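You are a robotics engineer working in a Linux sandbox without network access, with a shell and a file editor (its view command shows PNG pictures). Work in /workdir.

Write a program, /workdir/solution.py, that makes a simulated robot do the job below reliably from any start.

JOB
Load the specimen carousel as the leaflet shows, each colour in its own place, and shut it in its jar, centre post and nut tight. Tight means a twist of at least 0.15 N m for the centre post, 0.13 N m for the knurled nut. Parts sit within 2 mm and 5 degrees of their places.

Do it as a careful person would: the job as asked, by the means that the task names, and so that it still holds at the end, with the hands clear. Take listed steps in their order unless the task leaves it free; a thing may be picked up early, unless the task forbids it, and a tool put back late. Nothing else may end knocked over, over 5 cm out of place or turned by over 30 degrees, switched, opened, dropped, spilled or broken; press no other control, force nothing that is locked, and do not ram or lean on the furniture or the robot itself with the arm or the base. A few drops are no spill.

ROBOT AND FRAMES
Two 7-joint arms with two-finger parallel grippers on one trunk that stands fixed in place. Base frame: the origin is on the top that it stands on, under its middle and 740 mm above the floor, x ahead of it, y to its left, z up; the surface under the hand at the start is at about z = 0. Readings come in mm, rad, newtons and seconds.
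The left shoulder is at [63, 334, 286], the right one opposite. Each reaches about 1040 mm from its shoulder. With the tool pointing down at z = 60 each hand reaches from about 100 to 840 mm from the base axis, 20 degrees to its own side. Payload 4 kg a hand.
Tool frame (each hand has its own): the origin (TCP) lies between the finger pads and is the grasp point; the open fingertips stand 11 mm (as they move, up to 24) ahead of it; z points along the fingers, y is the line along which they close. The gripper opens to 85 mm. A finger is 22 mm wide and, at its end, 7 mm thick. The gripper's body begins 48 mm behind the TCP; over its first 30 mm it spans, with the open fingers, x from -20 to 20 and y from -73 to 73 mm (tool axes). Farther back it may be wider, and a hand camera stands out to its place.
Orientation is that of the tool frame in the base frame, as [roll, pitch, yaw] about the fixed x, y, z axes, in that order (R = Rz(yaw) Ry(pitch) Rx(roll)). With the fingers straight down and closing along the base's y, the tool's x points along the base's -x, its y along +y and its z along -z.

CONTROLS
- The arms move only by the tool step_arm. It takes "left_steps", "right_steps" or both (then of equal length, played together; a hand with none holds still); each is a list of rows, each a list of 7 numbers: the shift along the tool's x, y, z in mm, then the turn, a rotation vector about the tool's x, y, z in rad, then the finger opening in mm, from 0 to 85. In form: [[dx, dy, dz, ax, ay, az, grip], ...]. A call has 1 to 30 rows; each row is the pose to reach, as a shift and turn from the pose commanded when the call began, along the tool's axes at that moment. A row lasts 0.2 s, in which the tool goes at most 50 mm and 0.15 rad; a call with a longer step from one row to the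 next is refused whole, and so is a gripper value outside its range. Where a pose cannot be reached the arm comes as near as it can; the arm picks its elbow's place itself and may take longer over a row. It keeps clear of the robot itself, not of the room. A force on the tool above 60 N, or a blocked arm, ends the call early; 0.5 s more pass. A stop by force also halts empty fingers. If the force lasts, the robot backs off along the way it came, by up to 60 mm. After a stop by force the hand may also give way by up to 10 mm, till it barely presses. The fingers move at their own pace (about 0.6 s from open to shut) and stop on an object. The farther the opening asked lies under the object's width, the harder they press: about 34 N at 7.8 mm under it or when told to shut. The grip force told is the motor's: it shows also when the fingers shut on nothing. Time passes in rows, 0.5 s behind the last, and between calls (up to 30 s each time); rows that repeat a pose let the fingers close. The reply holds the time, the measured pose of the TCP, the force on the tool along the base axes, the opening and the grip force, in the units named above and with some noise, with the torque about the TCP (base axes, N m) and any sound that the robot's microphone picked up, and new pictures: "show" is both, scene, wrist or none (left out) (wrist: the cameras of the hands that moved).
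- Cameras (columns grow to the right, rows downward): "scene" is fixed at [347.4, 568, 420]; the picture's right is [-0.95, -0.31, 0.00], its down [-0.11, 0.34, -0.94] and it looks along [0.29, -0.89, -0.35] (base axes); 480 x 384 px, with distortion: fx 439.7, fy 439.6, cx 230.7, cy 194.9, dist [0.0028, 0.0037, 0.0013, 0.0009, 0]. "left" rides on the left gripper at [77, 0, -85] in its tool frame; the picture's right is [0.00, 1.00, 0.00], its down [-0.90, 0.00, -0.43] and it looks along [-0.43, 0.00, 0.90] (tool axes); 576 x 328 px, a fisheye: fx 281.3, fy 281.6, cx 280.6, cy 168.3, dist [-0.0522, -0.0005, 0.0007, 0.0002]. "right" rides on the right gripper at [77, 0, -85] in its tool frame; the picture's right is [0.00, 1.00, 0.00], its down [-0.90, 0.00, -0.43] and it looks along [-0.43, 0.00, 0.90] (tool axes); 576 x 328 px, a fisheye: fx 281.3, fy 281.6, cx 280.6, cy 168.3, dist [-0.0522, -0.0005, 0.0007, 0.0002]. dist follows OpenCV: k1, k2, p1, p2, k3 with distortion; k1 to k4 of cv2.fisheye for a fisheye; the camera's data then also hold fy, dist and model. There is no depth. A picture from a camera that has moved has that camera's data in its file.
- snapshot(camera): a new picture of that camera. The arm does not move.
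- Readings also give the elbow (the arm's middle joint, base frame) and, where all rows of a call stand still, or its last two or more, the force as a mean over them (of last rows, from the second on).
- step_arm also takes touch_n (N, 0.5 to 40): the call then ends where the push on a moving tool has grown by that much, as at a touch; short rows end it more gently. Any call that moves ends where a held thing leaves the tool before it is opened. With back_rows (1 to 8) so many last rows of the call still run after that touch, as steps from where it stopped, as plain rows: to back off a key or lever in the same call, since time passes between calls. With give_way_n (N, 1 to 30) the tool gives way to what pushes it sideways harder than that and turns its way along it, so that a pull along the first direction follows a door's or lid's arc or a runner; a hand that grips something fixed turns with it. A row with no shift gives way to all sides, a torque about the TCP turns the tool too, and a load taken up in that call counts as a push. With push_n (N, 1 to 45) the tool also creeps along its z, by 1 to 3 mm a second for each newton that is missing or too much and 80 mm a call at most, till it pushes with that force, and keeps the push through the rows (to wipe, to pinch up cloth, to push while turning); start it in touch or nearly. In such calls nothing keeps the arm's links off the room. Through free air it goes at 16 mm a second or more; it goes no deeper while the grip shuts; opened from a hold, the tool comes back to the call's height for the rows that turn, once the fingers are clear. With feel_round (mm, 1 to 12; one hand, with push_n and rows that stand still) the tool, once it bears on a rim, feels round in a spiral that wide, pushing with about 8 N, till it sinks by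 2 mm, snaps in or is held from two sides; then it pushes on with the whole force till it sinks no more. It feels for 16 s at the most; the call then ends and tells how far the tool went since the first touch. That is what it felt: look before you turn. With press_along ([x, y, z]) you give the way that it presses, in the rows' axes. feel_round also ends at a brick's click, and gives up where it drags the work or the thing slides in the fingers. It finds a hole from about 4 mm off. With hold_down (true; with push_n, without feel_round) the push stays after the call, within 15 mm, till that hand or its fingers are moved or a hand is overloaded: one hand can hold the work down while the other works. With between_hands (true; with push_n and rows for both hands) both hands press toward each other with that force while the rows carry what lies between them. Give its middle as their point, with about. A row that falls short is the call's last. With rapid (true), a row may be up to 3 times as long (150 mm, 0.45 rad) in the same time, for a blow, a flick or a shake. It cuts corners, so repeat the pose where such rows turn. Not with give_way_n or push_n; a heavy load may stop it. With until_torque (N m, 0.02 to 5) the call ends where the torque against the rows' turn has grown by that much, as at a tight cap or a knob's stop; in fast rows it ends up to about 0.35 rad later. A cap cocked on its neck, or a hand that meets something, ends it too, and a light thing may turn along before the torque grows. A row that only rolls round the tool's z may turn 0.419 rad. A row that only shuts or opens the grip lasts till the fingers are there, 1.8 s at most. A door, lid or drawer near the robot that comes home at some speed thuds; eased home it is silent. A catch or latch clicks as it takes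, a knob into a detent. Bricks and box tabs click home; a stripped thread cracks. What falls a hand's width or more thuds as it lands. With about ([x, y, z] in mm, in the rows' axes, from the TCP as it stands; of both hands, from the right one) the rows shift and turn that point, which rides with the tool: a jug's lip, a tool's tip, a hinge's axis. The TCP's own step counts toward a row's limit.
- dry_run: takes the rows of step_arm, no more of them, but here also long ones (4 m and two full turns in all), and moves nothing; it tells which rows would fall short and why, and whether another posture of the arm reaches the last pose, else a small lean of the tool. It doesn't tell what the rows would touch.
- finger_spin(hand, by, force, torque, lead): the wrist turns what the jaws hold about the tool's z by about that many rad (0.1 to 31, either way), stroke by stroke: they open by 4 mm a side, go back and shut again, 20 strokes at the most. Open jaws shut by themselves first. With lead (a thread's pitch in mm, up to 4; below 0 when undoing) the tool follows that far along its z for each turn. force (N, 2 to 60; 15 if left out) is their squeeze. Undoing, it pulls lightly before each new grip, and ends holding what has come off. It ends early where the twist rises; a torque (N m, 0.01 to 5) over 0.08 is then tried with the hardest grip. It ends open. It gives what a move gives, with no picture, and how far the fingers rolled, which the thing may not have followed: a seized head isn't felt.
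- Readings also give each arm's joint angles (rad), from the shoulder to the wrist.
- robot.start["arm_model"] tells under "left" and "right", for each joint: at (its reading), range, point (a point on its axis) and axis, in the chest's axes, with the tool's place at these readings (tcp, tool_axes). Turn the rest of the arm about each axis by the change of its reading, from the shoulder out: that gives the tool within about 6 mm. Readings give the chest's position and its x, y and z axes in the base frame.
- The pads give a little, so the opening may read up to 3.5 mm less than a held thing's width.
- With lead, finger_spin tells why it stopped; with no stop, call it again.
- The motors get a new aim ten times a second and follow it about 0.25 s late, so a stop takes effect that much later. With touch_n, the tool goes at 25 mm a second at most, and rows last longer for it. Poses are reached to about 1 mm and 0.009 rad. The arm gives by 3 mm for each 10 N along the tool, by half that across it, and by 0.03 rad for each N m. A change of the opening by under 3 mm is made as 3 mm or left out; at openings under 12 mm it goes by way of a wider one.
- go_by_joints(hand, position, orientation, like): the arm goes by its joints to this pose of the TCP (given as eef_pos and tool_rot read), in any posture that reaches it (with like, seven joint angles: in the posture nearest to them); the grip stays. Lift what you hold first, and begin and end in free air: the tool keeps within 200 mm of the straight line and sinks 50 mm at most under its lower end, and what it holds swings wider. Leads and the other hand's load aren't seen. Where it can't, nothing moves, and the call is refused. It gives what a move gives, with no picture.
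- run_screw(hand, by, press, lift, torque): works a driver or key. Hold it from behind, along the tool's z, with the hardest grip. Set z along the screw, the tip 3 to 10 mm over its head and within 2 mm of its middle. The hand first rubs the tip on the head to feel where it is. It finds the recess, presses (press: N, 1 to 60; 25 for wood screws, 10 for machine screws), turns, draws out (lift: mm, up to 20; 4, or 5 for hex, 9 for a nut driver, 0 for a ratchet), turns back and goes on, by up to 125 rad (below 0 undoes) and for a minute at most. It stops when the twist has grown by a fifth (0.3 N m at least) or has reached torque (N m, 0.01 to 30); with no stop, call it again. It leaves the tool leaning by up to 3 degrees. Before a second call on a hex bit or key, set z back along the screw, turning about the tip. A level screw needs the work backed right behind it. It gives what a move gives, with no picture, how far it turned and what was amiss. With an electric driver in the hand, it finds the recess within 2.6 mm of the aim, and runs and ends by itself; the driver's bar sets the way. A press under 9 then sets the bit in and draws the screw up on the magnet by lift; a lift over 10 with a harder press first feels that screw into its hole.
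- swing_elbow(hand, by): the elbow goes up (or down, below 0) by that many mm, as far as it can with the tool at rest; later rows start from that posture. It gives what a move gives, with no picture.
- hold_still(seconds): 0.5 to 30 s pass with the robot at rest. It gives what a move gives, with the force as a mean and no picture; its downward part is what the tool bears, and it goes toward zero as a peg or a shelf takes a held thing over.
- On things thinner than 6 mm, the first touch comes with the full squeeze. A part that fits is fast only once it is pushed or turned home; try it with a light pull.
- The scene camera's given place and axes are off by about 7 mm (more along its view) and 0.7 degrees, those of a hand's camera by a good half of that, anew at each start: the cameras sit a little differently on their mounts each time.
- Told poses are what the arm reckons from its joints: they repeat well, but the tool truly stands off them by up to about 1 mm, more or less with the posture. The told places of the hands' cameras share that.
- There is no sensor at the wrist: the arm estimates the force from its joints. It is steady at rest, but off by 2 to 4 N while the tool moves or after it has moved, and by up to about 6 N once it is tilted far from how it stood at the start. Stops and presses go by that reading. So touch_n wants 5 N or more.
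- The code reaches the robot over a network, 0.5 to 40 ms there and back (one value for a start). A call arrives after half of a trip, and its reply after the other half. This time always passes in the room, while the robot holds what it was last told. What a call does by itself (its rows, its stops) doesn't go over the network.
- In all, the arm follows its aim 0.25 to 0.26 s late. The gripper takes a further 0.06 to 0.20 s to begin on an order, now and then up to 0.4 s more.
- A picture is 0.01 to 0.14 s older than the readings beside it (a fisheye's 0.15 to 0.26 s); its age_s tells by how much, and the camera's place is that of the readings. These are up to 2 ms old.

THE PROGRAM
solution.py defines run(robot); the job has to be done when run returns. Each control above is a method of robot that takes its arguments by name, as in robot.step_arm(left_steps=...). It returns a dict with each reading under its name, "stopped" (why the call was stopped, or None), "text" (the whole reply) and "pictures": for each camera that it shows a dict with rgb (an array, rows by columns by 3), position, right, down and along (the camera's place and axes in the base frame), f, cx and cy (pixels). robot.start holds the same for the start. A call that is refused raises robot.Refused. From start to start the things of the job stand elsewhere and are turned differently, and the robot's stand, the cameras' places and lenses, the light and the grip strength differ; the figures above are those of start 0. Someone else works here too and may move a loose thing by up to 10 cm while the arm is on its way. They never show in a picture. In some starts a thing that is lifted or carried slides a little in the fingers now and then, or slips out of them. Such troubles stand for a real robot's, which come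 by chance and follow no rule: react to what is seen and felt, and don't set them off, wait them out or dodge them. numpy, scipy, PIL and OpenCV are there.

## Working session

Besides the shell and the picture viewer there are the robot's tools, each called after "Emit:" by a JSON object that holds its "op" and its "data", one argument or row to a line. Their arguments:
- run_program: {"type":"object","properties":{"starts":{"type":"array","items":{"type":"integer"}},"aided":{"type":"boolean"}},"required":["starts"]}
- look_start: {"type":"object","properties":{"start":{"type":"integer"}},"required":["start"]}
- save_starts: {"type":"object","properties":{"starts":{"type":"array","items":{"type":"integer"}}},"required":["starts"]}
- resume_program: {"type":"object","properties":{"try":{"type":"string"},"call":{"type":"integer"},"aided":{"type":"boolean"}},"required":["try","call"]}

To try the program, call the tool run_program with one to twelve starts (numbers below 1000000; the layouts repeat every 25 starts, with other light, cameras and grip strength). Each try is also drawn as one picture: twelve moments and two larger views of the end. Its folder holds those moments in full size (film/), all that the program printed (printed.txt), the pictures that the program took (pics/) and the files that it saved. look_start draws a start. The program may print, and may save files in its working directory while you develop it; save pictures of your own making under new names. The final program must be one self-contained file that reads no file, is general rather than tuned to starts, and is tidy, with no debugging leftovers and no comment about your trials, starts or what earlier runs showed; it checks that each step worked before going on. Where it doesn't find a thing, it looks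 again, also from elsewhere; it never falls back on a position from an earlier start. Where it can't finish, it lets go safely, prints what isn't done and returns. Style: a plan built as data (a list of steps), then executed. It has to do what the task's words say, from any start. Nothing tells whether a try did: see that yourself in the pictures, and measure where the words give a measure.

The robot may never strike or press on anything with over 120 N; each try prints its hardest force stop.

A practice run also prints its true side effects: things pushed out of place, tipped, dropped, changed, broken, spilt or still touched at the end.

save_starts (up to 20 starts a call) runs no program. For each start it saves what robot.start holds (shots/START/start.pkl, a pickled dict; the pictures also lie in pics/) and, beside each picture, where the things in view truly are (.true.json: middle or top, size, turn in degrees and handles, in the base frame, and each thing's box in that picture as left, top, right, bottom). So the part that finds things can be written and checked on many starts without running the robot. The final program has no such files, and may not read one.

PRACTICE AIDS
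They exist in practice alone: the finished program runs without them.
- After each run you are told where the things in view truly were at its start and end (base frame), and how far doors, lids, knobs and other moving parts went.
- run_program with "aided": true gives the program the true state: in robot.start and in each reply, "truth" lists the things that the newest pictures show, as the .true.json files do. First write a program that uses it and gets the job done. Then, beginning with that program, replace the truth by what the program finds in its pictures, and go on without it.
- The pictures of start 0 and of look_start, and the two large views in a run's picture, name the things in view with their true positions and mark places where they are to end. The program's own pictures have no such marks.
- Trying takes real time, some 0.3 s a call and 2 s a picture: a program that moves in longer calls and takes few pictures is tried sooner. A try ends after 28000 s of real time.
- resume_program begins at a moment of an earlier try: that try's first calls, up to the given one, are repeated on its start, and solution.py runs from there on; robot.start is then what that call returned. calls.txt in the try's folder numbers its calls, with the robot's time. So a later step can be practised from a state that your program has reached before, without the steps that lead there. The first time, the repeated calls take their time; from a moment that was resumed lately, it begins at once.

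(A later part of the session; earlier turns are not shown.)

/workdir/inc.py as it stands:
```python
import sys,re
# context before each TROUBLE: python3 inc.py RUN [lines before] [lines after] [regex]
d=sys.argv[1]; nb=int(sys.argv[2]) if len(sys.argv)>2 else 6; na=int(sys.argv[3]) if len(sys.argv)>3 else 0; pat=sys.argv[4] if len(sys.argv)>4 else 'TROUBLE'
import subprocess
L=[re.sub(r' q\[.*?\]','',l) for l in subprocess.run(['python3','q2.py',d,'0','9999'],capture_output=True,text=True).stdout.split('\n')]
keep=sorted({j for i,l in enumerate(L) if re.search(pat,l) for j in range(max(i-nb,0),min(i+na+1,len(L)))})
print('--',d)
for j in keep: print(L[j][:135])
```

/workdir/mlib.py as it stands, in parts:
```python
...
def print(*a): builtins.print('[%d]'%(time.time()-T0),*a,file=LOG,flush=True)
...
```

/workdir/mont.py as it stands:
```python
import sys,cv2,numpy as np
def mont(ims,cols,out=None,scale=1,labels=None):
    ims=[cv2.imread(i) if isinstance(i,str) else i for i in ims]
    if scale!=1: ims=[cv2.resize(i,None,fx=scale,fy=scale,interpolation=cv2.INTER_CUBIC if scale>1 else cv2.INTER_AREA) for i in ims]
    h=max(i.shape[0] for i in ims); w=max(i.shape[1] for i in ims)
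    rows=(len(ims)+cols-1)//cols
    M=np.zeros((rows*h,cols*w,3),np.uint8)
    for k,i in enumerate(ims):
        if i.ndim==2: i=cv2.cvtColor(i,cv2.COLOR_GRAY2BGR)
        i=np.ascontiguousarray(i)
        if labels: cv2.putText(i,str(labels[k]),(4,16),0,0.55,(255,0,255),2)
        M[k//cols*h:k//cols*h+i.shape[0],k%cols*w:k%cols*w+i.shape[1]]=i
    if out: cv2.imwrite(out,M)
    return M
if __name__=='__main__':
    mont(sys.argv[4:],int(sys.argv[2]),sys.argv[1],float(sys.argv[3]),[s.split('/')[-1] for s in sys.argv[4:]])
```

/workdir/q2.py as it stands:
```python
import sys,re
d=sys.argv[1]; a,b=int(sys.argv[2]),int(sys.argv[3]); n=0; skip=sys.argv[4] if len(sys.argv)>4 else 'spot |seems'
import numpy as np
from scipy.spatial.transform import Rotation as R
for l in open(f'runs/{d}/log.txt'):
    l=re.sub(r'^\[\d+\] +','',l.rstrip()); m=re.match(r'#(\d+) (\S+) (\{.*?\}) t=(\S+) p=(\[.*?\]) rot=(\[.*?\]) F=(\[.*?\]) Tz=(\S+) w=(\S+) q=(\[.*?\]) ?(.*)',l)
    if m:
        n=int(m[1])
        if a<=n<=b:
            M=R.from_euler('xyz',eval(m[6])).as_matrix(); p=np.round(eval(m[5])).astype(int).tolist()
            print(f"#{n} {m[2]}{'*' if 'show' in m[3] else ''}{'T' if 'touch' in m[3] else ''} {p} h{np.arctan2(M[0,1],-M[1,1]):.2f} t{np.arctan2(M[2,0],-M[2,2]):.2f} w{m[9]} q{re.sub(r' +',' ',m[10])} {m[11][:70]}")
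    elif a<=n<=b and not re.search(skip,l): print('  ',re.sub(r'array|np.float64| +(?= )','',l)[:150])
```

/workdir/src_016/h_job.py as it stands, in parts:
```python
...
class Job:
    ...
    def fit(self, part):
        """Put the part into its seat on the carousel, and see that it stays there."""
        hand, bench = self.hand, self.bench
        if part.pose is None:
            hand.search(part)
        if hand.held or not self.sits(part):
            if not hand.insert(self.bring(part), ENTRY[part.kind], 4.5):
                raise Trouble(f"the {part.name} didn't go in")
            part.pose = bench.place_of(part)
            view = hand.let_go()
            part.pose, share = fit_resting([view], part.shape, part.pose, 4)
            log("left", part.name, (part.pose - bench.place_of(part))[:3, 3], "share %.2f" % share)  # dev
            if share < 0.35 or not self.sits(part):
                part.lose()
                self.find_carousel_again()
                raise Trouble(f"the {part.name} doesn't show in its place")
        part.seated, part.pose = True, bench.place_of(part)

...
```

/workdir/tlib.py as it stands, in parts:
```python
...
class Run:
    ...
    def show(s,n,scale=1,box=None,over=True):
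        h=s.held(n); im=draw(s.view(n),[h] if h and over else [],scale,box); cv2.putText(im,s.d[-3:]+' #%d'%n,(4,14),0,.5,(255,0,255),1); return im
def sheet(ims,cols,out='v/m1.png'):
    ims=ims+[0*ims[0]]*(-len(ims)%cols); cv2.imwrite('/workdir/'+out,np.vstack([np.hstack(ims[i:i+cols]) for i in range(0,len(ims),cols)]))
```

```bash
cd /workdir && python3 inc.py 016_start502 7 0; python3 inc.py 016_start508 18 0; grep -c . runs/016_start505/log.txt; for s in 503 505 508; do echo "-- $s"; grep -h "STEP\|TROUBLE\|close\|aside" runs/016_start$s/log.txt | sed 's/^\[[0-9]*\] //; s/  */ /g; s/=== STEP put the//; s/ in its place//; s/aside.*\[\(.*\)\] rest/aside \1/' | cut -c1-60 | tr '\n' '|'; echo; done
```

```text
-- 016_start502
   left black mount [ 1.24 -0.28 0. ] share 0.65
   === STEP put the red mount in its place
   grasp red mount [ 782.55 -397.47 26.15 0.26 0.05] width 25.0 opening 37.0
#42 step[11]* [780, -398, 70] h0.26 t0.05 w37.2/0 
   measure red mount shift [ 0.1 -0.01 0. ] share 0.78 paint 1.00
#43 step[9]T [784, -398, 33] h0.26 t0.05 w37.6/1 
#44 step[1] [784, -398, 33] h0.26 t0.05 w37.6/1 
   TROUBLE the fingers didn't get hold of the red mount
#49 step[6]* [748, -353, 91] h-0.00 t0.44 w15.2/0 
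   close 0.69 [ 782. -397. 0.] 1.00
   grasp red mount [ 781.56 -397.26 26.62 0.61 0.1 ] width 25.0 opening 37.0
#50 step[9]* [777, -400, 71] h0.61 t0.11 w37.2/0 
   measure red mount shift [0.25 0.98 0. ] share 0.80 paint 1.00
#51 step[9]T [783, -397, 33] h0.61 t0.11 w37.6/0 
#52 step[1] [783, -397, 33] h0.61 t0.11 w37.6/1 
   TROUBLE the fingers didn't get hold of the red mount
-- 016_start508
#38 step[9]T [760, -405, 32] h-0.97 t0.00 w37.8/0 
#39 step[1] [760, -405, 33] h-0.97 t-0.00 w25.0/26 
#40 step[18]* [543, -341, 80] h-0.89 t-0.00 w25.0/26 
   hold black mount [ 0.13 0. 33.2 ] shift [-0.5 -0.24 -0. ] 0.90 free [-0.43 -0.21 -0.23] [ 0. -0.47 0. ] 0.93
   carousel [ 550.47 -375.52 0.47] 42.3 shift [ 0.27 -0.64 0.11] share 0.98
   hole None
#41 step[10]T [543, -342, 61] h-0.88 t0.00 w25.0/26 stopped in row 9 (right hand): the force on the tool changed by as muc
   lower black mount [-0.21 0.9 3.23] comp [ 0.13 -0.32]
#42 step[5] [542, -343, 56] h-0.84 t0.01 w25.0/26 the right tool went since the first touch: [-1.3, -0.6, 0.2]
#43 step[1] [539, -344, 56] h-0.84 t0.01 w25.0/26 
   felt [-4.41 -0.9 -1.57]
#44 step[1] [539, -344, 56] h-0.84 t0.01 w33.6/0 
#45 step[4]* [534, -348, 99] h-0.85 t-0.01 w33.6/0 
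   left black mount [-3.05 -2.05 0. ] share 0.67
#46 step[11]* [517, -370, 173] h0.00 t0.45 w85.1/0 
#47 step[5]* [515, -436, 153] h0.00 t0.45 w15.4/0 
#48 step[7]* [515, -306, 153] h0.00 t0.45 w15.4/0 
   carousel [ 547.72 -376.59 0.87] 43.0 shift [ 0.08 -0.16 0.87] share 0.86
   TROUBLE the black mount doesn't show in its place
502
-- 503
=== STEP move the left hand aside|=== STEP find the parts|close 0.61 [ 489. -613. -0.] -0.12| plate|=== STEP screw the centre post tight| black mount|aside  763.99 -366.03 28.2 -0.05 0.42 0.00| red mount|close 0.75 [ 831. -316. 0.] 1.00|aside  764.18 -306.4 27.6 0.04 0.21 0.00|TROUBLE the red mount slipped out of the fingers| red mount|close 0.71 [ 832. -316. 0.] 1.00|aside  764.2 -306.39 27.6 0.04 0.21 0.00| green mount| black mount's collar|aside  762.78 -366.11 27.41 -0.05 0.52 0.00| red mount's collar|aside  763.95 -366.17 27.9 -0.05 0.31 0.00| green mount's collar| yellow stub| black stub|close 0.44 [ 476. -614. 12.] 1.00|close 0.66 [ 471. -598. 0.] 0.69|TROUBLE the fingers didn't get hold of the black stub| black stub|close 0.82 [ 466. -589. 0.] 0.68|TROUBLE the fingers didn't get hold of the black stub| black stub|close 0.29 [ 456. -550. 0.] 0.68|close 0.27 [ 581. -417. 30.] 0.68|close 0.31 [ 389. -470. -0.] 0.68|close 0.30 [ 506. -392. 30.] -0.14|close 0.22 [ 500. -419. -0.] -0.12|close 0.56 [ 367. -444. 0.] 0.69|close 0.25 [ 554. -351. 30.] -1.00|close 0.30 [ 480. -373. 30.] 0.68|close 0.33 [ 478. -312. 30.] -0.11|close 0.29 [ 540. -436. -0.] -0.13|close 0.35 [ 539. -148. 12.] -0.14|close 0.27 [ 592. -403. 30.] -0.14|close 0.36 [ 451. -557. 0.] -0.12|close 0.29 [ 523. -411. 30.] -0.13|close 0.43 [ 510. -273. 30.] -0.12|close 0.30 [ 493. -406. 15.] -0.12|close 0.27 [ 630. -153. -0.] -0.13|close 0.43 [ 540. -148. 12.] -0.12|close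 0.27 [573. -72. 12.] -0.12|close 0.22 [ 736. -449. 52.] -0.12|close 0.36 [ 607. -396. 30.] -0.13|close 0.29 [ 475. -332. 30.] -0.13|close 0.76 [451. 41. 12.] 1.00| orange stub| blue stub| white stub| red stub| teal stub| pink stub| green stub| purple stub| lid|=== STEP screw the knurled nut tight|close 0.01 [ 591. -406. 68.] -0.00|close 0.04 [ 477. -409. 0.] 0.01|close 0.05 [ 759. -740. 0.] 0.00|close 0.00 [ 756. -776. 0.] 0.01|close 0.03 [ 759. -738. 0.] 0.00|close 0.07 [ 567. -416. 68.] -0.00|close 0.27 [ 545. -148. 12.] 1.00|close 0.42 [ 481. -299. 68.] 0.02|close 0.78 [ 637. -144. 0.] 1.00|=== STEP take the hand away|
-- 505
=== STEP move the left hand aside|=== STEP find the parts| plate|=== STEP screw the centre post tight| black mount|aside  726.06 -462.93 23.47 -1.26 1.05 0.00| red mount| green mount|aside  759.26 -414.51 26.6 -0.12 0.1  0.00| black mount's collar|aside  754.16 -438.84 26.29 -0.86 0.84 0.00| red mount's collar|aside  757.93 -264.52 27.4 0.1 0.31 0.00| green mount's collar|aside  756.27 -354.46 27.12 -0.03 0.47 0.00| yellow stub| black stub| orange stub| blue stub| white stub| red stub| teal stub| pink stub| green stub| purple stub| lid|aside  843.39 -553.56 79.9 -0.28 0.42 0.00|aside  844.05 -554.03 80.2 -0.28 0.42 0.00|aside  845.77 -554.56 79.91 -0.28 0.42 0.00|aside  846.75 -554.74 79.51 -0.28 0.42 0.00|aside  846.42 -555.02 79.5 -0.28 0.42 0.00|aside  846.09 -533.88 80. -0.25 0.42 0.00|aside  816.98 -534.02 79.7 -0.26 0.37 0.00|=== STEP screw the knurled nut tight|=== STEP take the hand away|
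-- 508
=== STEP move the left hand aside|=== STEP find the parts| plate|=== STEP screw the centre post tight| black mount|aside  753.73 -398.29 25.02 -0.8 0.89 0.00|TROUBLE the black mount doesn't show| black mount|close 0.78 [ 540. -344. 25.] 1.00| red mount| green mount|aside  755.8 -376.51 27.59 -0.06 0.26 0.00| black mount's collar|aside  754.33 -376.15 27.12 -0.06 0.47 0.00| red mount's collar|aside  758.14 -226.55 24.81 0.15 0.  0.00| green mount's collar|aside  755.34 -346.49 27.1 -0.02 0.31 0.00| yellow stub| black stub| orange stub| blue stub| white stub|aside  420. -332.97 26.54 -1.08 0.73 0.82|close 0.75 [ 425. -350. 0.] 0.69|aside  397.71 -346.97 26.86 -1.08 0.  0.82|close 0.72 [ 398. -348. 0.] 0.70|aside  399.53 -349.29 26.65 -1.09 0.  0.82|close 0.70 [ 400. -349. 0.] 0.69| red stub| teal stub| pink stub| green stub| purple stub| lid|=== STEP screw the knurled nut tight|=== STEP take the hand away|
```

```bash
cd /workdir && grep -h "#4[1-5] " runs/016_start508/log.txt | sed 's/q=\[[^]]*\]//; s/^\[[0-9]*\] *//' | cut -c1-400; grep -h "#6[5-9] " runs/015_start9/log.txt | sed 's/q=\[[^]]*\]//; s/^\[[0-9]*\] *//' | cut -c1-400; echo; grep -h "#4[234] \|#51 " runs/016_start502/log.txt | sed 's/^\[[0-9]*\] *//' | cut -c1-330; echo; grep -h "felt" runs/016_*/log.txt | wc -l; grep -h -B4 "felt" runs/016_*/log.txt | grep "lower\|felt" | sed 's/^\[[0-9]*\] *//; s/comp.*//' | tr '\n' '|'
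```

```text
#41 step[10] {'touch_n': 9} t=254.7 p=[543.1, -341.9, 60.9] rot=[-3.14, -0.002, -0.883] F=[-1.2, -0.4, -0.3] Tz=0.00 w=25.0/26  stopped in row 9 (right hand): the force on the tool changed by as much as was asked; the commanded pose now lies on the row's line, as far along as the tool got
#42 step[5] {'push_n': 10, 'feel_round': 4} t=272.1 p=[541.7, -342.7, 56.3] rot=[-3.115, -0.007, -0.838] F=[12.8, 8.4, 5.3] Tz=-0.04 w=25.0/26  the right tool went since the first touch: [-1.3, -0.6, 0.2]
#43 step[1] {} t=272.8 p=[538.9, -343.7, 56.1] rot=[-3.141, -0.005, -0.841] F=[10.0, 6.8, -0.9] Tz=-0.04 w=25.0/26  
#44 step[1] {} t=274.3 p=[539.0, -343.8, 56.0] rot=[-3.141, -0.005, -0.841] F=[1.0, 0.1, -0.4] Tz=-0.05 w=33.6/0  
#45 step[4] {'show': 'wrist'} t=275.6 p=[533.5, -347.8, 98.8] rot=[3.119, 0.005, -0.849] F=[-0.3, 0.4, -1.1] Tz=-0.07 w=33.6/0  
#65 step[11] {'touch_n': 9} t=189.5 p=[526.6, -297.5, 60.1] rot=[3.138, 0.005, -0.62] F=[1.2, -1.9, -0.4] Tz=0.11 w=24.8/26  stopped in row 10 (right hand): the force on the tool changed by as much as was asked; the commanded pose now lies on the row's line, as far along as the tool got
#66 step[5] {'push_n': 10, 'feel_round': 4} t=206.9 p=[524.7, -298.4, 55.3] rot=[-3.128, -0.025, -0.609] F=[14.2, -4.0, 5.2] Tz=0.04 w=24.8/26  the right tool went since the first touch: [-2.8, -0.4, 0.1]
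#67 step[1] {} t=207.6 p=[521.2, -297.1, 55.5] rot=[3.137, -0.016, -0.604] F=[11.5, -2.7, 1.2] Tz=0.06 w=24.8/26  
#68 step[1] {} t=209.1 p=[521.2, -297.1, 55.2] rot=[3.137, -0.016, -0.604] F=[1.3, -0.7, 1.4] Tz=0.06 w=33.5/0  
#69 step[4] {'show': 'wrist'} t=210.4 p=[515.6, -295.2, 98.7] rot=[3.131, 0.002, -0.602] F=[1.2, -0.3, 0.0] Tz=0.04 w=33.5/0  

#42 step[11] {'show': 'wrist'} t=241.1 p=[780.4, -398.4, 70.2] rot=[3.14, -0.05, 0.26] F=[-0.5, -1.4, -0.2] Tz=0.26 w=37.2/0 q=[-0.1   1.24  0.03  0.48 -0.04  1.38  0.38] 
#43 step[9] {'touch_n': 8} t=243.4 p=[783.5, -398.2, 32.8] rot=[3.141, -0.054, 0.262] F=[-2.5, -1.2, 7.1] Tz=0.07 w=37.6/1 q=[-0.1   1.28  0.03  0.49 -0.05  1.32  0.38] 
#44 step[1] {} t=244.2 p=[783.5, -398.3, 32.8] rot=[-3.14, -0.054, 0.262] F=[-2.4, -1.2, 7.3] Tz=0.06 w=37.6/1 q=[-0.1   1.28  0.03  0.49 -0.05  1.32  0.38] 
#51 step[9] {'touch_n': 8} t=263.2 p=[783.4, -396.8, 32.8] rot=[3.138, -0.105, 0.614] F=[-0.9, -0.6, 6.5] Tz=0.26 w=37.6/0 q=[-0.12  1.24 -0.    0.59 -0.07  1.23  0.76] 

21
lower green mount [0.06 0.09 3.98] |felt [-1.34 -0.11 -1.12]|lower knurled nut [0.62 0.14 3.4 ] |felt [-0.08 -0.26 -0.6 ]|lower knurled nut [0.12 0.09 3.28] |felt [-0.98 -0.11 -0.72]|lower black mount [0.01 0.28 3.54] |felt [-0.19 -0.02 -2.16]|lower white stub [-0.38 -0.04  5.89] |felt [ 0.22 -1.14 -1.41]|lower knurled nut [0.25 0.07 2.97] |felt [-0.25  0.77 -0.73]|lower white stub [0.13 0.39 6.22] |felt [-0.87 -0.61 -0.28]|lower knurled nut [ 0.4  -0.06  3.46] |felt [-0.7  -0.26 -0.44]|lower white stub [0.23 0.69 6.24] |felt [-0.67  0.59 -0.26]|lower knurled nut [0.28 0.09 3.37] |felt [-0.92 -0.11 -0.13]|lower centre post [-0.06  0.13  4.44] |felt [-0.36  0.03 -1.76]|lower black mount [-0.21  0.9   3.23] |felt [-4.41 -0.9  -1.57]|lower green mount [-0.34 -0.46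  2.81] |felt [-1.64 -1.16 -1.59]|lower black stub [0.01 0.43 5.95] |felt [-0.19 -1.07 -0.75]|lower knurled nut [-0.17 -0.11  3.56] |felt [-0.77  0.99 -0.94]|lower knurled nut [0.29 0.01 4.25] |felt [-0.01  0.41 -0.65]|lower red mount [0.41 0.17 4.1 ] |felt [-0.19  0.07 -1.5 ]|lower green mount [-0.52  0.03  3.27] |felt [-1.62  0.13 -1.43]|lower pink stub [ 0.93 -0.92  2.79] |felt [ 1.33 -1.82  2.29]|lower knurled nut [0.02 0.37 2.8 ] |felt [-0.68  0.97 -0.8 ]|lower green mount [-0.16 -0.35  3.92] |felt [-1.16 -0.95 -0.88]|
```

```bash
cd /workdir && grep -h "spot \|rack\|calibrated" runs/016_start503/log.txt | sed 's/^\[[0-9]*\] *//; s/  */ /g' | cut -c1-90 | head -34 | tr '\n' '|'; python3 - <<'E'
from tlib import *
r=Run('016_start503'); print(r.pics[:8]); sheet([r.show(n,1,None,False) for n in r.pics[:4]],2)
E
```

```text
calibrated [ 556.16 -336.44 0. ] 0.7 [ 72.26 0.96 -80.72] [171. 174. 180.]|spot plate 0.82 [ 321. -126. 0.]|spot lid 0.85 [ 743. -538. 0.]|spot black mount's collar 0.93 [ 922. -433. 0.]|spot red mount's collar 0.88 [ 872. -392. 0.]|spot green mount's collar 0.82 [ 752. -257. 0.]|spot centre post 0.78 [ 695. -269. 0.]|spot red mount 0.91 [ 807. -410. 0.]|spot black mount 0.83 [ 864. -481. 0.]|spot green mount 0.79 [ 661. -443. 0.]|spot knurled nut 0.81 [ 516. -560. 0.]|spot orange stub 0.83 [415. 10. 12.]|spot purple stub 0.79 [512. -99. 12.]|spot white stub 0.77 [480. -62. 12.]|spot pink stub 0.76 [447. -26. 12.]|spot black stub 0.74 [ 514. -601. 12.]|spot green stub 0.72 [484. 6. 12.]|spot yellow stub 0.69 [ 580. -102. 12.]|spot teal stub 0.68 [ 544. -134. 12.]|spot blue stub 0.68 [516. -30. 12.]|spot red stub 0.62 [548. -66. 12.]|spot orange stub 0.82 [415. 10. 12.]|spot purple stub 0.78 [512. -99. 12.]|spot white stub 0.78 [480. -62. 12.]|spot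 pink stub 0.76 [447. -26. 12.]|spot green stub 0.73 [484. 6. 12.]|spot teal stub 0.69 [ 544. -134. 12.]|spot yellow stub 0.68 [ 580. -102. 12.]|spot blue stub 0.68 [517. -30. 12.]|spot red stub 0.61 [548. -66. 12.]|rack (497.9708557128906, -45.90801239013672) (49.395660400390625, 193.58700561523438) 41.8|[4, 5, 6, 7, 8, 9, 10, 11]
```

View /workdir/v/m1.png

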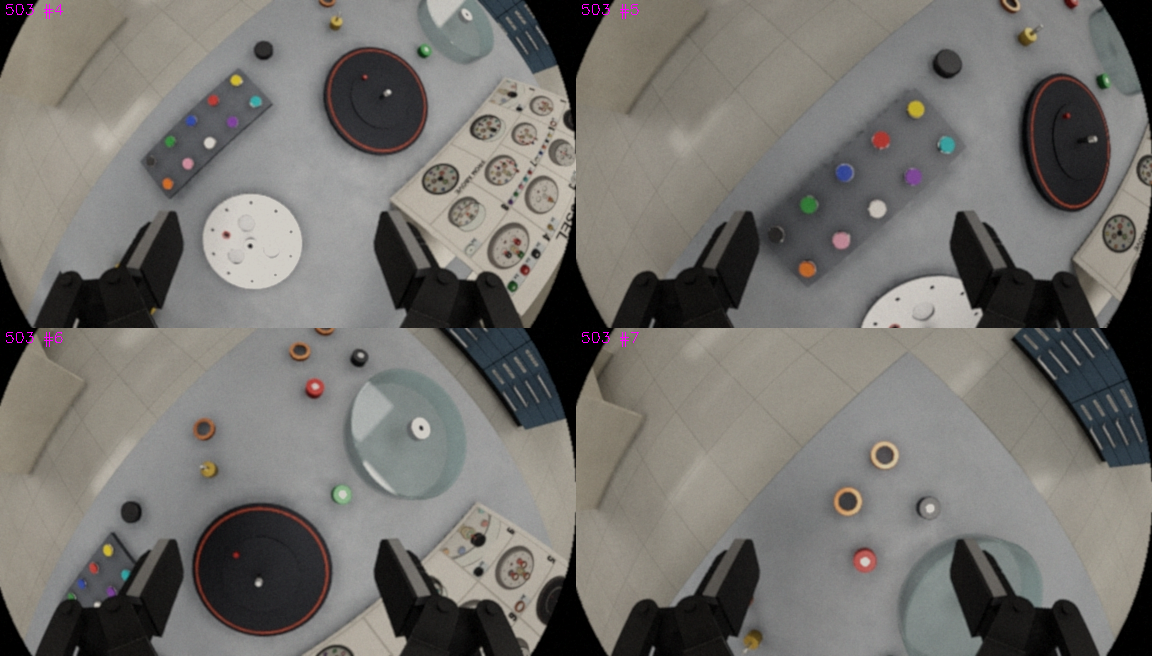

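```bash
cd /workdir && wc -l src/*.py && cat src/a_head.py src/c_find.py
```

```text
  233 src/a_head.py
  315 src/b_see.py
  128 src/c_find.py
  252 src/d_arm.py
  199 src/e_bench.py
   71 src/f_grasp.py
  323 src/g_hand.py
  205 src/h_job.py
   69 src/i_plan.py
 1795 total
"""Load the specimen carousel as its leaflet shows and shut it in its jar.

The right hand does the work and looks with its own camera. Every part is a turned shape, so it is
found and measured by fitting its outline to the edges in the pictures. Lengths are in mm, and a
pose is a 4 x 4 matrix in the base frame.
"""
import re
from dataclasses import dataclass, field, replace
from functools import cached_property, lru_cache
from itertools import chain, product, repeat

import cv2
import numpy as np
from scipy.ndimage import gaussian_filter1d, maximum_filter
from scipy.optimize import least_squares
from scipy.spatial import ConvexHull
from scipy.spatial.transform import Rotation

# ---------------------------------------------------------------- the parts


@dataclass(frozen=True)
class Shape:
    """A turned part. Heights count from the face that it stands on."""
    drums: tuple            # its cylinders, the widest first: (radius, bottom, top)
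    marks: tuple            # further circles on its top faces or, at height 0, its underside: (radius, height)
    face: tuple             # the top face that shows its colour: (inner radius, outer radius, height)
    width: float = 0        # between the fingers
    tips: float = 0         # height of the fingertips when it is held
    slant: float = 0        # how far the fingers may be out of line with it when it is put in
    rests: tuple = (0,)     # the leans, in degrees from upright, at which it comes to rest on a flat top
    core: tuple = (0, 0)    # half the sides of a rectangle that takes the place of the axis

    @property
    def radius(self):
        return self.drums[0][0] + np.hypot(*self.core)

    @property
    def middle(self):
        return sum(self.drums[0][1:]) / 2

    @property
    def top(self):
        return max(drum[2] for drum in self.drums)

    @property
    def waist(self):
        """The height at which the cylinder that the fingers hold begins."""
        return next(bottom for radius, bottom, _ in self.drums if 2 * radius < self.width + 1)

    def radial(self, points):
        """How far points, given in the part's own frame, lie from its axis."""
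        return np.linalg.norm(np.maximum(np.abs(points[..., :2]) - self.core, 0), axis=-1)


SHAPES = {
    "base": Shape(((95, 0, 15), (52, 15, 20), (4, 20, 55)), (), (55, 95, 15)),
    "rack": Shape(((2, 0, 12),), (), (0, 2, 12), core=(118, 43)),
    "plate": Shape(((80, 0, 10), (11, 10, 24)), ((4.4, 24),), (50, 80, 10), 22, 12, 0.35),
    "post": Shape(((9.8, 0, 21.9), (2.8, 21.9, 49.4)), (), (4, 9.8, 21.9), 19.8, 5, 0.04, (0, 90)),
    "mount": Shape(((12.45, 0, 17.7),), ((4.6, 19),), (5.5, 12.45, 17.7), 25, 8.5, 0.04, (0, 90, 180)),
    "collar": Shape(((15, 0, 10),), ((10.4, 10), (13, 0)), (10.4, 15, 10), 30, 1.5, 0.04, (0, 90, 180)),
    "stub": Shape(((9.2, 0, 4.7), (8.05, 4.7, 8.8), (1.6, -8, 0)), (), (0, 8.05, 8.8), 18, 1.5, 0.15, (47, 97, 180)),
    "lid": Shape(((90, 0, 52), (14, 52, 66)), ((3.3, 66),), (4.5, 14, 66), 28, 54, 0.35),
    "nut": Shape(((16, 0, 14.3),), ((3, 0),), (0, 16, 14.3), 32, 3, 0.04, (0, 90, 180)),
}
SEAL = (87.5, 16)           # the red ring on the base: radius, height
KEY_CIRCLE = 42             # the key pin and its red-ringed hole lie this far from the axis
KEY_RING, KEY_PIN_TOP = 5.8, 31
PLATE_SEAT, PLATE_TOP, RACK_TOP = 20, 30, 12
HOLE_SHADE = 2.3            # the dark part of a pin hole begins this far under the plate's top
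RACK_HOLES = (192, 48)      # the sides of the rectangle on which they lie

# ---------------------------------------------------------------- geometry

UP = np.array([0.0, 0.0, 1.0])


def pose_of(position, axes=np.eye(3)):
    pose = np.eye(4)
    pose[:3, :3], pose[:3, 3] = axes, position
    return pose


def moved(pose, points):
    return np.asarray(points, float) @ pose[:3, :3].T + pose[:3, 3]


def turn(vector):
    return Rotation.from_rotvec(vector).as_matrix()


def unit(vector):
    return vector / np.maximum(np.linalg.norm(vector, axis=-1, keepdims=True), 1e-9)


def wrapped(angle):
    return (angle + np.pi) % (2 * np.pi) - np.pi


def yaw_of(pose):
    return np.arctan2(pose[1, 0], pose[0, 0])


def polar(radius, angle, height=0.0):
    return np.stack(np.broadcast_arrays(radius * np.cos(angle), radius * np.sin(angle), height), -1)


def distance(first, second):
    return np.linalg.norm(first[:3, 3] - second[:3, 3])


def shifted(pose, change, axes=np.eye(3)):
    """The pose after a shift along, and a turn about, the given axes."""
    return pose_of(pose[:3, 3] + axes @ change[:3], turn(axes @ change[3:]) @ pose[:3, :3])


def difference(pose, other):
    """The shift and the turn that lead from the other pose to this one."""
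    return np.r_[(pose - other)[:3, 3], Rotation.from_matrix(pose[:3, :3] @ other[:3, :3].T).as_rotvec()]


def corner_angle(first, second, opposite):
    """The angle between the first two sides of a triangle."""
    return np.arccos(np.clip((first ** 2 + second ** 2 - opposite ** 2) / (2 * first * second), -1, 1))


def best_first(ranked):
    return sorted(ranked, key=lambda entry: -entry[0])


def cheapest(options, further_cost, limit=np.inf):
    """The choice among the (cost, choice) options that costs least in all, if that is under the limit."""
    best = None
    for cost, choice in sorted(options, key=lambda option: option[0]):
        if cost >= limit:
            break
        cost += further_cost(choice)
        if cost < limit:
            limit, best = cost, choice
    return best


def is_upright(pose):
    return pose[2, 2] > 0.9


def slope_of(pose):
    """The sine of the angle between a part's axis and the vertical."""
    return np.hypot(*pose[:2, 2])


def lean_of(pose, heading):
    """How far a part's top leans away from the heading."""
    return np.arctan2(-pose[:3, 2] @ polar(1, heading), pose[2, 2])


def heading_of(pose):
    """The heading from which a part's top leans straight away."""
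    return np.arctan2(-pose[1, 2], -pose[0, 2])


def clearance(shape, pose):
    """The height of a part's middle over the top that it rests on."""
    if is_upright(pose):
        return shape.middle
    return max(radius * slope_of(pose) - (height - shape.middle) * pose[2, 2]
               for radius, *heights in shape.drums for height in heights)


def resting(shape, spot, lean=0.0, heading=0.0):
    """The pose of a part that rests on the spot, with its middle over it."""
    pose = pose_of(spot, turn(heading * UP) @ turn([0, -lean, 0]))
    return pose_of(spot + clearance(shape, pose) * UP - shape.middle * pose[:3, 2], pose[:3, :3])


def spot_under(shape, pose):
    return moved(pose, shape.middle * UP) - clearance(shape, pose) * UP


def circle(radius, height, spacing=1.2, most=120):
    """Points on a level circle about the z axis, and its direction at each."""
    angles = np.linspace(0, 2 * np.pi, int(np.clip(2 * np.pi * radius / spacing, 16, most)), endpoint=False)
    return polar(radius, angles, height), polar(1.0, angles + np.pi / 2)


def hidden(drums, points, eye):
    """Which points the drums hide from the eye, all in the drums' own frame."""
    ray = eye - points
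    covered = np.zeros(len(points), bool)
    rise = np.where(np.abs(ray[:, 2]) < 1e-6, 1e-6, ray[:, 2])
    nearest = -(points[:, :2] * ray[:, :2]).sum(1) / np.maximum((ray[:, :2] ** 2).sum(1), 1e-9)
    for radius, bottom, top in drums:
        ends = (np.array([[bottom + 0.2], [top - 0.2]]) - points[:, 2]) / rise
        first, last = np.maximum(ends.min(0), 0), np.minimum(ends.max(0), 1)
        closest = points[:, :2] + np.clip(nearest, first, last)[:, None] * ray[:, :2]
        covered |= (first < last) & (np.linalg.norm(closest, axis=1) < radius - 0.2)
    return covered


def outline(shape, eye):
    """The edges of a shape that show from the eye, in its own frame: points and directions."""
    bearing, off_axis = np.arctan2(eye[1], eye[0]), np.hypot(eye[0], eye[1])
    pieces = [circle(*mark) for mark in shape.marks if (eye[2] > mark[1]) == (mark[1] > 0)]
    for radius, bottom, top in shape.drums:
        spread = np.arccos(min(radius / max(off_axis, 1e-6), 1))
        for height, face_shows in ((top, eye[2] > top), (bottom, eye[2] < bottom)):
            points, directions = circle(radius, height)
            shows = face_shows | (np.abs(wrapped(np.arctan2(points[:, 1], points[:, 0]) - bearing)) < spread)
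            pieces.append((points[shows], directions[shows]))
        count = int((top - bottom) * off_axis / np.linalg.norm(eye) / 1.2)
        for side in (-spread, spread) if spread and count else ():
            heights = bottom + (top - bottom) * (np.arange(count) + 0.5) / count
            pieces.append((polar(radius, bearing + side, heights), np.tile(UP, (count, 1))))
    points, directions = (np.concatenate(column) for column in zip(*pieces))
    shows = ~hidden(shape.drums, points, eye)
    return points[shows], directions[shows]


def tip_lead(opening):
    """How far the fingertips stand ahead of the TCP; they swing on links 57 mm long."""
    return np.sqrt(57 ** 2 - (opening / 2 - 5) ** 2) - 32.4


def finger_blocks(opening):
    """The corners of the convex blocks that make up both fingers, in the tool frame."""
    gap, tip = opening / 2, tip_lead(opening)
    profiles = [(11, [(gap, tip), (gap + 8, tip), (gap + 15, tip - 16), (gap + 16, tip - 40), (gap, tip - 40)]),
                (14, [(gap, tip - 38), (gap + 16, tip - 34), (gap + 33, tip - 46), (gap + 33, tip - 60), (gap, tip - 60)]),
                (20, [(gap + 1, tip - 40), (gap + 14, tip - 40), (22, -78), (5, -78)]),
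                (11, [(gap + 20, tip - 48), (gap + 33, tip - 46), (72, -68 - opening / 5), (50, -85)])]
    return [np.array([(x, side * y, z) for x in (-half, half) for y, z in profile])
            for half, profile in profiles for side in (-1, 1)]


# ---------------------------------------------------------------- telling the parts apart

# hue in degrees with its leeway, then the ranges of saturation and of brightness (the bench has 1)
PAINTS = {
    "yellow": (54, 12, (0.45, 1), (0.6, 9)), "orange": (25, 11, (0.45, 1), (0.6, 9)),
    "red": (3, 11, (0.45, 1), (0.5, 9)), "pink": (345, 14, (0.15, 0.45), (0.8, 9)),
    "purple": (283, 20, (0.3, 1), (0.4, 9)), "blue": (228, 18, (0.3, 1), (0.4, 9)),
    "teal": (178, 18, (0.3, 1), (0.5, 9)), "green": (125, 22, (0.25, 1), (0.4, 9)),
    "brass": (46, 11, (0.3, 1), (0.5, 9)), "copper": (27, 13, (0.22, 1), (0.5, 9)),
    "white": (0, 999, (0, 0.13), (0.95, 9)), "black": (0, 999, (0, 0.15), (0, 0.7)),
    "bench": (0, 999, (0, 0.07), (0.6, 1.4)), "grey": (0, 999, (0, 0.1), (0, 9)),
}


def tint(colours):
    """Hue, saturation and brightness of a patch; highlights have little say in it."""
    chroma = colours @ np.exp(2j * np.pi / 3 * np.arange(3))
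    brightness = colours.max(1)
    return (np.degrees(np.angle(chroma.sum())) % 360,
            np.percentile(np.abs(chroma) / (brightness + 0.1), 70), np.median(brightness))


def within(value, low, high, fade):
    return np.exp(-(max(low - value, value - high, 0) / fade) ** 2)


def paint_match(colours, paint):
    if len(colours) < 8:
        return 0
    hue, saturation, brightness = tint(colours)
    wanted, leeway, saturations, brightnesses = PAINTS[paint]
    off = abs((hue - wanted + 180) % 360 - 180)
    return (within(off, 0, leeway / 2, leeway) * within(saturation, *saturations, 0.06)
            * within(brightness, *brightnesses, 0.15))


def colours_at(views, shape, pose, points):
    """The colours at those of the points, given in the part's frame, that the part doesn't hide."""
    found = [np.zeros((0, 3))]
    for view in views:
        shows = ~hidden(shape.drums, points, moved(np.linalg.inv(pose), view.eye[:3, 3]))
        if shows.any():
            found.append(view.colours(moved(pose, points[shows])))
    return np.concatenate(found)


def coat_match(views, shape, paint, pose):
    """How well the part's face and the wall below it, or else its underside, show its paint."""
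    inner, outer, height = shape.face
    depth = height - next(bottom for _, bottom, top in shape.drums if top == height)
    rings = [(radius, height) for radius in np.linspace(inner + 1, outer - 1, 3)]
    rings += [(outer, height - share * depth) for share in (0.2, 0.4, 0.6)]
    if pose[2, 2] < -0.9:
        rings, paint = [(outer - 1, 0)], "white" if shape is SHAPES["stub"] else paint
    return paint_match(colours_at(views, shape, pose, np.concatenate([circle(*ring, 3)[0] for ring in rings])), paint)


def ground_match(views, shape, spot):
    """How much the surface round a part looks like one that it may rest on."""
    around = colours_at(views, shape, pose_of(spot), circle(shape.radius + max(6, shape.middle), 0, 2)[0])
    if len(around) < 8:
        return 0
    brightness = around.mean(1, keepdims=True) + 0.01
    usual = np.median(around / brightness, axis=0) * np.median(brightness)
    return paint_match(np.tile(usual, (8, 1)), "bench" if spot[2] < 5 else "grey")


def circle_map(view, xs, ys, radius, height, blur):
    """For each spot of a level plane, how much of a circle about it runs along edges, and how much is in sight."""
    image, valid = view.level(xs, ys, height)
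    image = cv2.GaussianBlur(image, (0, 0), 0.8)
    slope = cv2.Sobel(image, -1, 0, 1, scale=1 / 8) + 1j * cv2.Sobel(image, -1, 1, 0, scale=1 / 8)
    lie = (slope ** 2).sum(2) / ((np.abs(slope) ** 2).sum(2) + 0.015 ** 2) * valid
    weights, angles = ring_kernel(radius, blur)
    return (convolved(lie.real, weights * np.cos(2 * angles)) + convolved(lie.imag, weights * np.sin(2 * angles)),
            convolved(valid, weights))


def candidates(views, rings, centre, span, blur=1.0):
    """Spots within span of centre, and on its level, over which the (radius, height) rings show, each with a score."""
    reach = int(span + rings[0][0] + 4)
    xs, ys = (np.arange(-reach, reach + 1) + c for c in centre[:2])
    maps = [circle_map(view, xs, ys, radius, centre[2] + height, blur) for view in views for radius, height in rings]
    score = sum(m[0] for m in maps) / (sum(m[1] for m in maps) + 0.2 * len(rings))
    in_sight = np.max([m[1] for m in maps], axis=0) > 0.7
    peaks = np.argwhere((score == maximum_filter(score, 9)) & (score > 0.2 / blur) & in_sight)
    found = [(score[i, j], np.array([xs[i], ys[j], centre[2]])) for i, j in peaks]
    return [(score, spot) for score, spot in found if np.abs(spot - centre).max() <= span]


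def standing_candidates(views, shape, centre, span, blur=1.0):
    return candidates(views, [shape.face[1:], *(mark for mark in shape.marks if mark[1])], centre, span, blur)


def fallen_candidates(views, shape, centre, span):
    return candidates(views, [(0.85 * shape.radius, 0.8 * min(shape.radius, shape.top))], centre, span, 2.0)


def standing_sightings(views, shape, paint, spots):
    """The poses at these spots that suit a standing part of this shape and paint, each with its merit."""
    found = []
    for spot in spots:
        if (len(found) < 12 and coat_match(views, shape, paint, pose_of(spot)) > 0.3
                and ground_match(views, shape, spot) > 0.3):
            pose, share = fit_resting(views, shape, pose_of(spot), 2)
            found.append((share * coat_match(views, shape, paint, pose) * ground_match(views, shape, pose[:3, 3]), pose))
    return found


def fallen_sightings(views, shape, paint, spot):
    """The poses in which a part may have fallen over near the spot, each with its merit.

    A pose that accounts for more edges than the upright one has the greater merit."""
    def edges(pose):
        return sum(len(outline_from(view, shape, pose)[0]) for view in views)

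    found, ground = [], ground_match(views, shape, spot)
    for rest in (rest for rest in shape.rests if rest and ground > 0.3):
        headings = np.radians(np.arange(0, 360, 15)) if rest < 180 else [0]
        guesses = [best_shift(views, shape, resting(shape, spot, np.radians(rest), heading), grid(4, 1))
                   for heading in headings]
        for _, guess in best_first((score * coat_match(views, shape, paint, pose), pose) for pose, score in guesses)[:2]:
            pose, share = fit_resting(views, shape, guess, 0.5, 0.3)
            weight = np.sqrt(edges(pose) / edges(pose_of(spot)))
            found.append((share * weight * coat_match(views, shape, paint, pose) * ground, pose))
    return found
```

```bash
cd /workdir && cat src/e_bench.py
```

```text
# ---------------------------------------------------------------- what stands on the bench

LEAFLET_SIDE = polar(1, np.radians(-130))       # the leaflet stands on this side of the parts and leans away
LEAFLET_GAP = 45                                # so much of the top is free between them


@dataclass(eq=False)
class Part:
    name: str
    kind: str
    paint: str
    seat: np.ndarray = None         # where it belongs, in the frame of the carousel's base
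    seated: bool = False
    pose: np.ndarray = None         # None while it isn't known
    last_seen: np.ndarray = None
    leads: list = field(default_factory=list)       # the spots at which searches for it have ended since it was last held
    misses: list = field(default_factory=list)      # the stances at which the fingers failed to get it

    @property
    def shape(self):
        return SHAPES[self.kind]

    @property
    def racked(self):
        return self.kind == "stub" and self.pose is not None and is_upright(self.pose) and self.pose[2, 3] == RACK_TOP

    def lose(self):
        if self.pose is not None:
            self.last_seen = self.pose[:3, 3]
        self.pose = None


def gap_to(shape, pose, points):
    """The least distance from the points to a part; below 0 if one lies inside it."""
    local = moved(np.linalg.inv(pose), points)
    radial, height = shape.radial(local), local[:, 2]
    gaps = []
    for radius, bottom, top in shape.drums:
        beside, beyond = radial - radius, np.maximum(bottom - height, height - top)
        gaps.append(np.where((beside > 0) & (beyond > 0), np.hypot(beside, beyond), np.maximum(beside, beyond)).min())
    return min(gaps)


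class Bench:
    """What is known of the things on the bench. The base's x axis points at its key pin."""

    def __init__(self, parts):
        self.parts = parts
        self.base, self.rack = Part("base", "base", "black"), Part("rack", "rack", "black")
        self.ground = None      # the hull round the places at which things stood: the top is flat within it

    def things(self, *without):
        return [(part.shape, part.pose) for part in (self.base, self.rack, *self.parts)
                if part.pose is not None and part not in without]

    def of_kind(self, kind):
        return [part for part in self.parts if part.kind == kind]

    def place_of(self, part):
        return self.base.pose @ part.seat

    def put_base(self, pose):
        self.base.pose = pose
        for part in self.parts:
            if part.seated:
                part.pose = self.place_of(part)

    def note_ground(self):
        prints = [moved(pose, circle(shape.drums[0][0], 0, 20)[0])[:, :2] for shape, pose in self.things() if is_upright(pose)]
        known = [self.ground.points[self.ground.vertices]] if self.ground else []
        self.ground = ConvexHull(np.concatenate(prints + known))

    def outside(self, points):
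        return (points[:, :2] @ self.ground.equations[:, :2].T + self.ground.equations[:, 2]).max(1)

    def trespass(self, points):
        """How far the points stray into the room that is left to the leaflet."""
        if self.ground is None:
            return 0
        points, sides = np.reshape(points, (-1, 3)), self.ground.equations
        sides = sides[sides[:, :2] @ LEAFLET_SIDE[:2] > 0.9]
        beyond = points[:, :2] @ sides[:, :2].T + sides[:, 2]
        return (beyond - LEAFLET_GAP - 0.4 * points[:, 2:]).max(initial=0)

    def gaps(self, points, *without):
        """The distances from the points to those things that are near them."""
        low, high = points.min(0) - 30, points.max(0) + 30
        return np.array([30] + [gap_to(shape, pose, points) for shape, pose in self.things(*without)
                                if np.all(pose[:3, 3] + max(shape.radius, shape.top) > low)
                                and np.all(pose[:3, 3] - shape.radius < high)])

    def level_at(self, points, margin, *without):
        """For each point, the height of the highest face within margin of its plumb line."""
        levels = np.zeros(len(points))
        for shape, pose in self.things(*without):
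            radial = shape.radial(moved(np.linalg.inv(pose), points))
            for radius, _, top in shape.drums if is_upright(pose) else ():
                levels = np.maximum(levels, (radial < radius + margin) * (pose[2, 3] + top + radius * slope_of(pose)))
        return levels

    def may_rest(self, part, spots, standing):
        """Those of the spots that lie on a free face. A stub stands only in a hole."""
        levels = self.level_at(np.reshape(spots, (-1, 3)), 4, part)
        lowest = RACK_TOP if standing and part.kind == "stub" else 0
        return [spot for spot, level in zip(spots, levels) if abs(max(level, lowest) - spot[2]) < 0.1]

    def likely_spots(self, part, views, centres, span, standing):
        """Where a part of this kind may be, within span of one of the centres and on its level; the likeliest first."""
        finder = standing_candidates if standing else fallen_candidates
        ranked = [entry for centre in centres for entry in finder(views, part.shape, centre, span)]
        return self.may_rest(part, [spot for _, spot in best_first(ranked)], standing)[:200]

    def spot(self, parts, views, centre, span):
        """Look in the pictures for these parts, all of one kind and upright on the level of centre."""
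        for part in parts:
            part.lose()
        spots = self.likely_spots(parts[0], views, [centre], span, True)
        found = [(merit - self.trespass(pose[:3, 3]) / 200, merit, paint, pose) for paint in {part.paint for part in parts}
                 for merit, pose in standing_sightings(views, parts[0].shape, paint, spots)]
        for _, merit, paint, pose in best_first(found):
            part = next((part for part in parts if part.paint == paint and part.pose is None), None)
            if part and merit > (0.5 if part.kind == "stub" else 0.65) and self.may_rest(part, [pose[:3, 3]], True):
                part.pose = pose
                log("spot", part.name, "%.2f" % merit, pose[:3, 3].round())  # dev

    def spot_all(self, views, centre):
        """Find every part. Those that the leaflet's pictures can pass for come last, when the ground is known."""
        self.ground = self.rack.pose = None
        for part in self.parts:
            part.lose()
        for kind in ("plate", "lid", "collar", "post", "mount", "nut"):
            self.spot(self.of_kind(kind), views, np.r_[centre[:2], 0], 450)
            self.note_ground()
        stubs = self.of_kind("stub")
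        self.spot(stubs, views, np.r_[centre[:2], RACK_TOP], 450)
        places = [stub.pose[:3, 3] for stub in stubs if stub.racked]
        if places:
            self.spot(stubs, views, np.median(places, axis=0), 135)

    def put_rack(self):
        """Tell from the stubs in it where the rack stands."""
        places = np.float32([part.pose[:2, 3] for part in self.parts if part.racked]).reshape(-1, 2)
        middle, sides, degrees = cv2.minAreaRect(places)
        log("rack", middle, sides, degrees)  # dev
        if np.abs(np.sort(sides)[::-1] - RACK_HOLES).max() > 10:
            raise Trouble("the stubs that were found don't stand as the rack's holes do")
        self.rack.pose = pose_of([*middle, 0], turn(np.radians(degrees + 90 * (sides[1] > sides[0])) * UP))

    def follow_rack(self, views):
        """Find the stubs that are left in the rack anew, and move the rack with them."""
        stubs = [part for part in self.parts if part.racked]
        self.spot(stubs, views, self.rack.pose[:3, 3] + RACK_TOP * UP, 220)
        pairs = np.array([(stub.last_seen, stub.pose[:3, 3]) for stub in stubs if stub.racked])
        if len(pairs):
            before, after = pairs.mean(0)
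            angle = np.angle(np.vdot(*((pairs - pairs.mean(0)) @ (1, 1j, 0)).T))
            self.rack.pose = pose_of(after, turn(angle * UP)) @ pose_of(-before) @ self.rack.pose

    def sightings(self, part, views, centre, span):
        """The poses, standing or fallen, in which the part seems to show within span of centre; the best first."""
        def spots(standing, *likeliest):
            return [spot for spot in (*likeliest, *self.likely_spots(part, views, centres, span, standing))
                    if not self.trespass(spot)]

        levels = {pose[2, 3] + top for shape, pose in self.things() for radius, _, top in shape.drums if radius > 50}
        centres = [np.r_[centre[:2], level] for level in levels | {0, RACK_TOP}]
        found = standing_sightings(views, part.shape, part.paint, spots(True, self.place_of(part)[:3, 3]))
        if not any(part.shape.rests):
            return best_first(found + self.propped_sightings(part, views, centre, span))
        for spot in spots(False, *self.may_rest(part, centres, False))[:16]:
            found += fallen_sightings(views, part.shape, part.paint, spot)
        return best_first(found)

    def propped(self, part, spot):
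        """The pose of a wide part over the spot, with its edge on whatever stands there."""
        radius, spot = part.shape.radius, spot * (1, 1, 0)
        rim = circle(radius - 2, 0)[0]
        levels = self.level_at(spot + rim, 0, part)
        uphill = unit(levels @ rim)
        lean = np.arctan((levels / (radius + rim @ uphill)).max())
        return pose_of(spot + radius * np.sin(lean) * UP, turn(lean * np.cross(uphill, UP)))

    def propped_sightings(self, part, views, centre, span):
        """The poses in which a wide part may have come down with its edge on something, each with its merit."""
        ranked = [entry for height in (8, 16)
                  for entry in standing_candidates(views, part.shape, np.r_[centre[:2], height], span, 2.0)]
        guesses = [self.propped(part, spot) for _, spot in best_first(ranked)[:40] if not self.trespass(spot)]
        guesses = [pose for pose in guesses if is_upright(pose) and slope_of(pose) > 0.01
                   and coat_match(views, part.shape, part.paint, pose) > 0.3]
        fits = [fit_resting(views, part.shape, pose, 8) for pose in guesses[:6]]
        return [(share * coat_match(views, part.shape, part.paint, pose), pose) for pose, share in fits]

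    def bare_spots(self, part, margin):
        """Spots on the bare top that have room for the part and this margin round it."""
        radius = part.shape.radius
        spots = np.concatenate([grid(450, 30) + self.base.pose[:3, 3], [part.pose[:3, 3]]]) * (1, 1, 0)
        return list(spots[(self.outside(spots) < 10 - radius) & (self.level_at(spots, radius + margin, part) == 0)])
```

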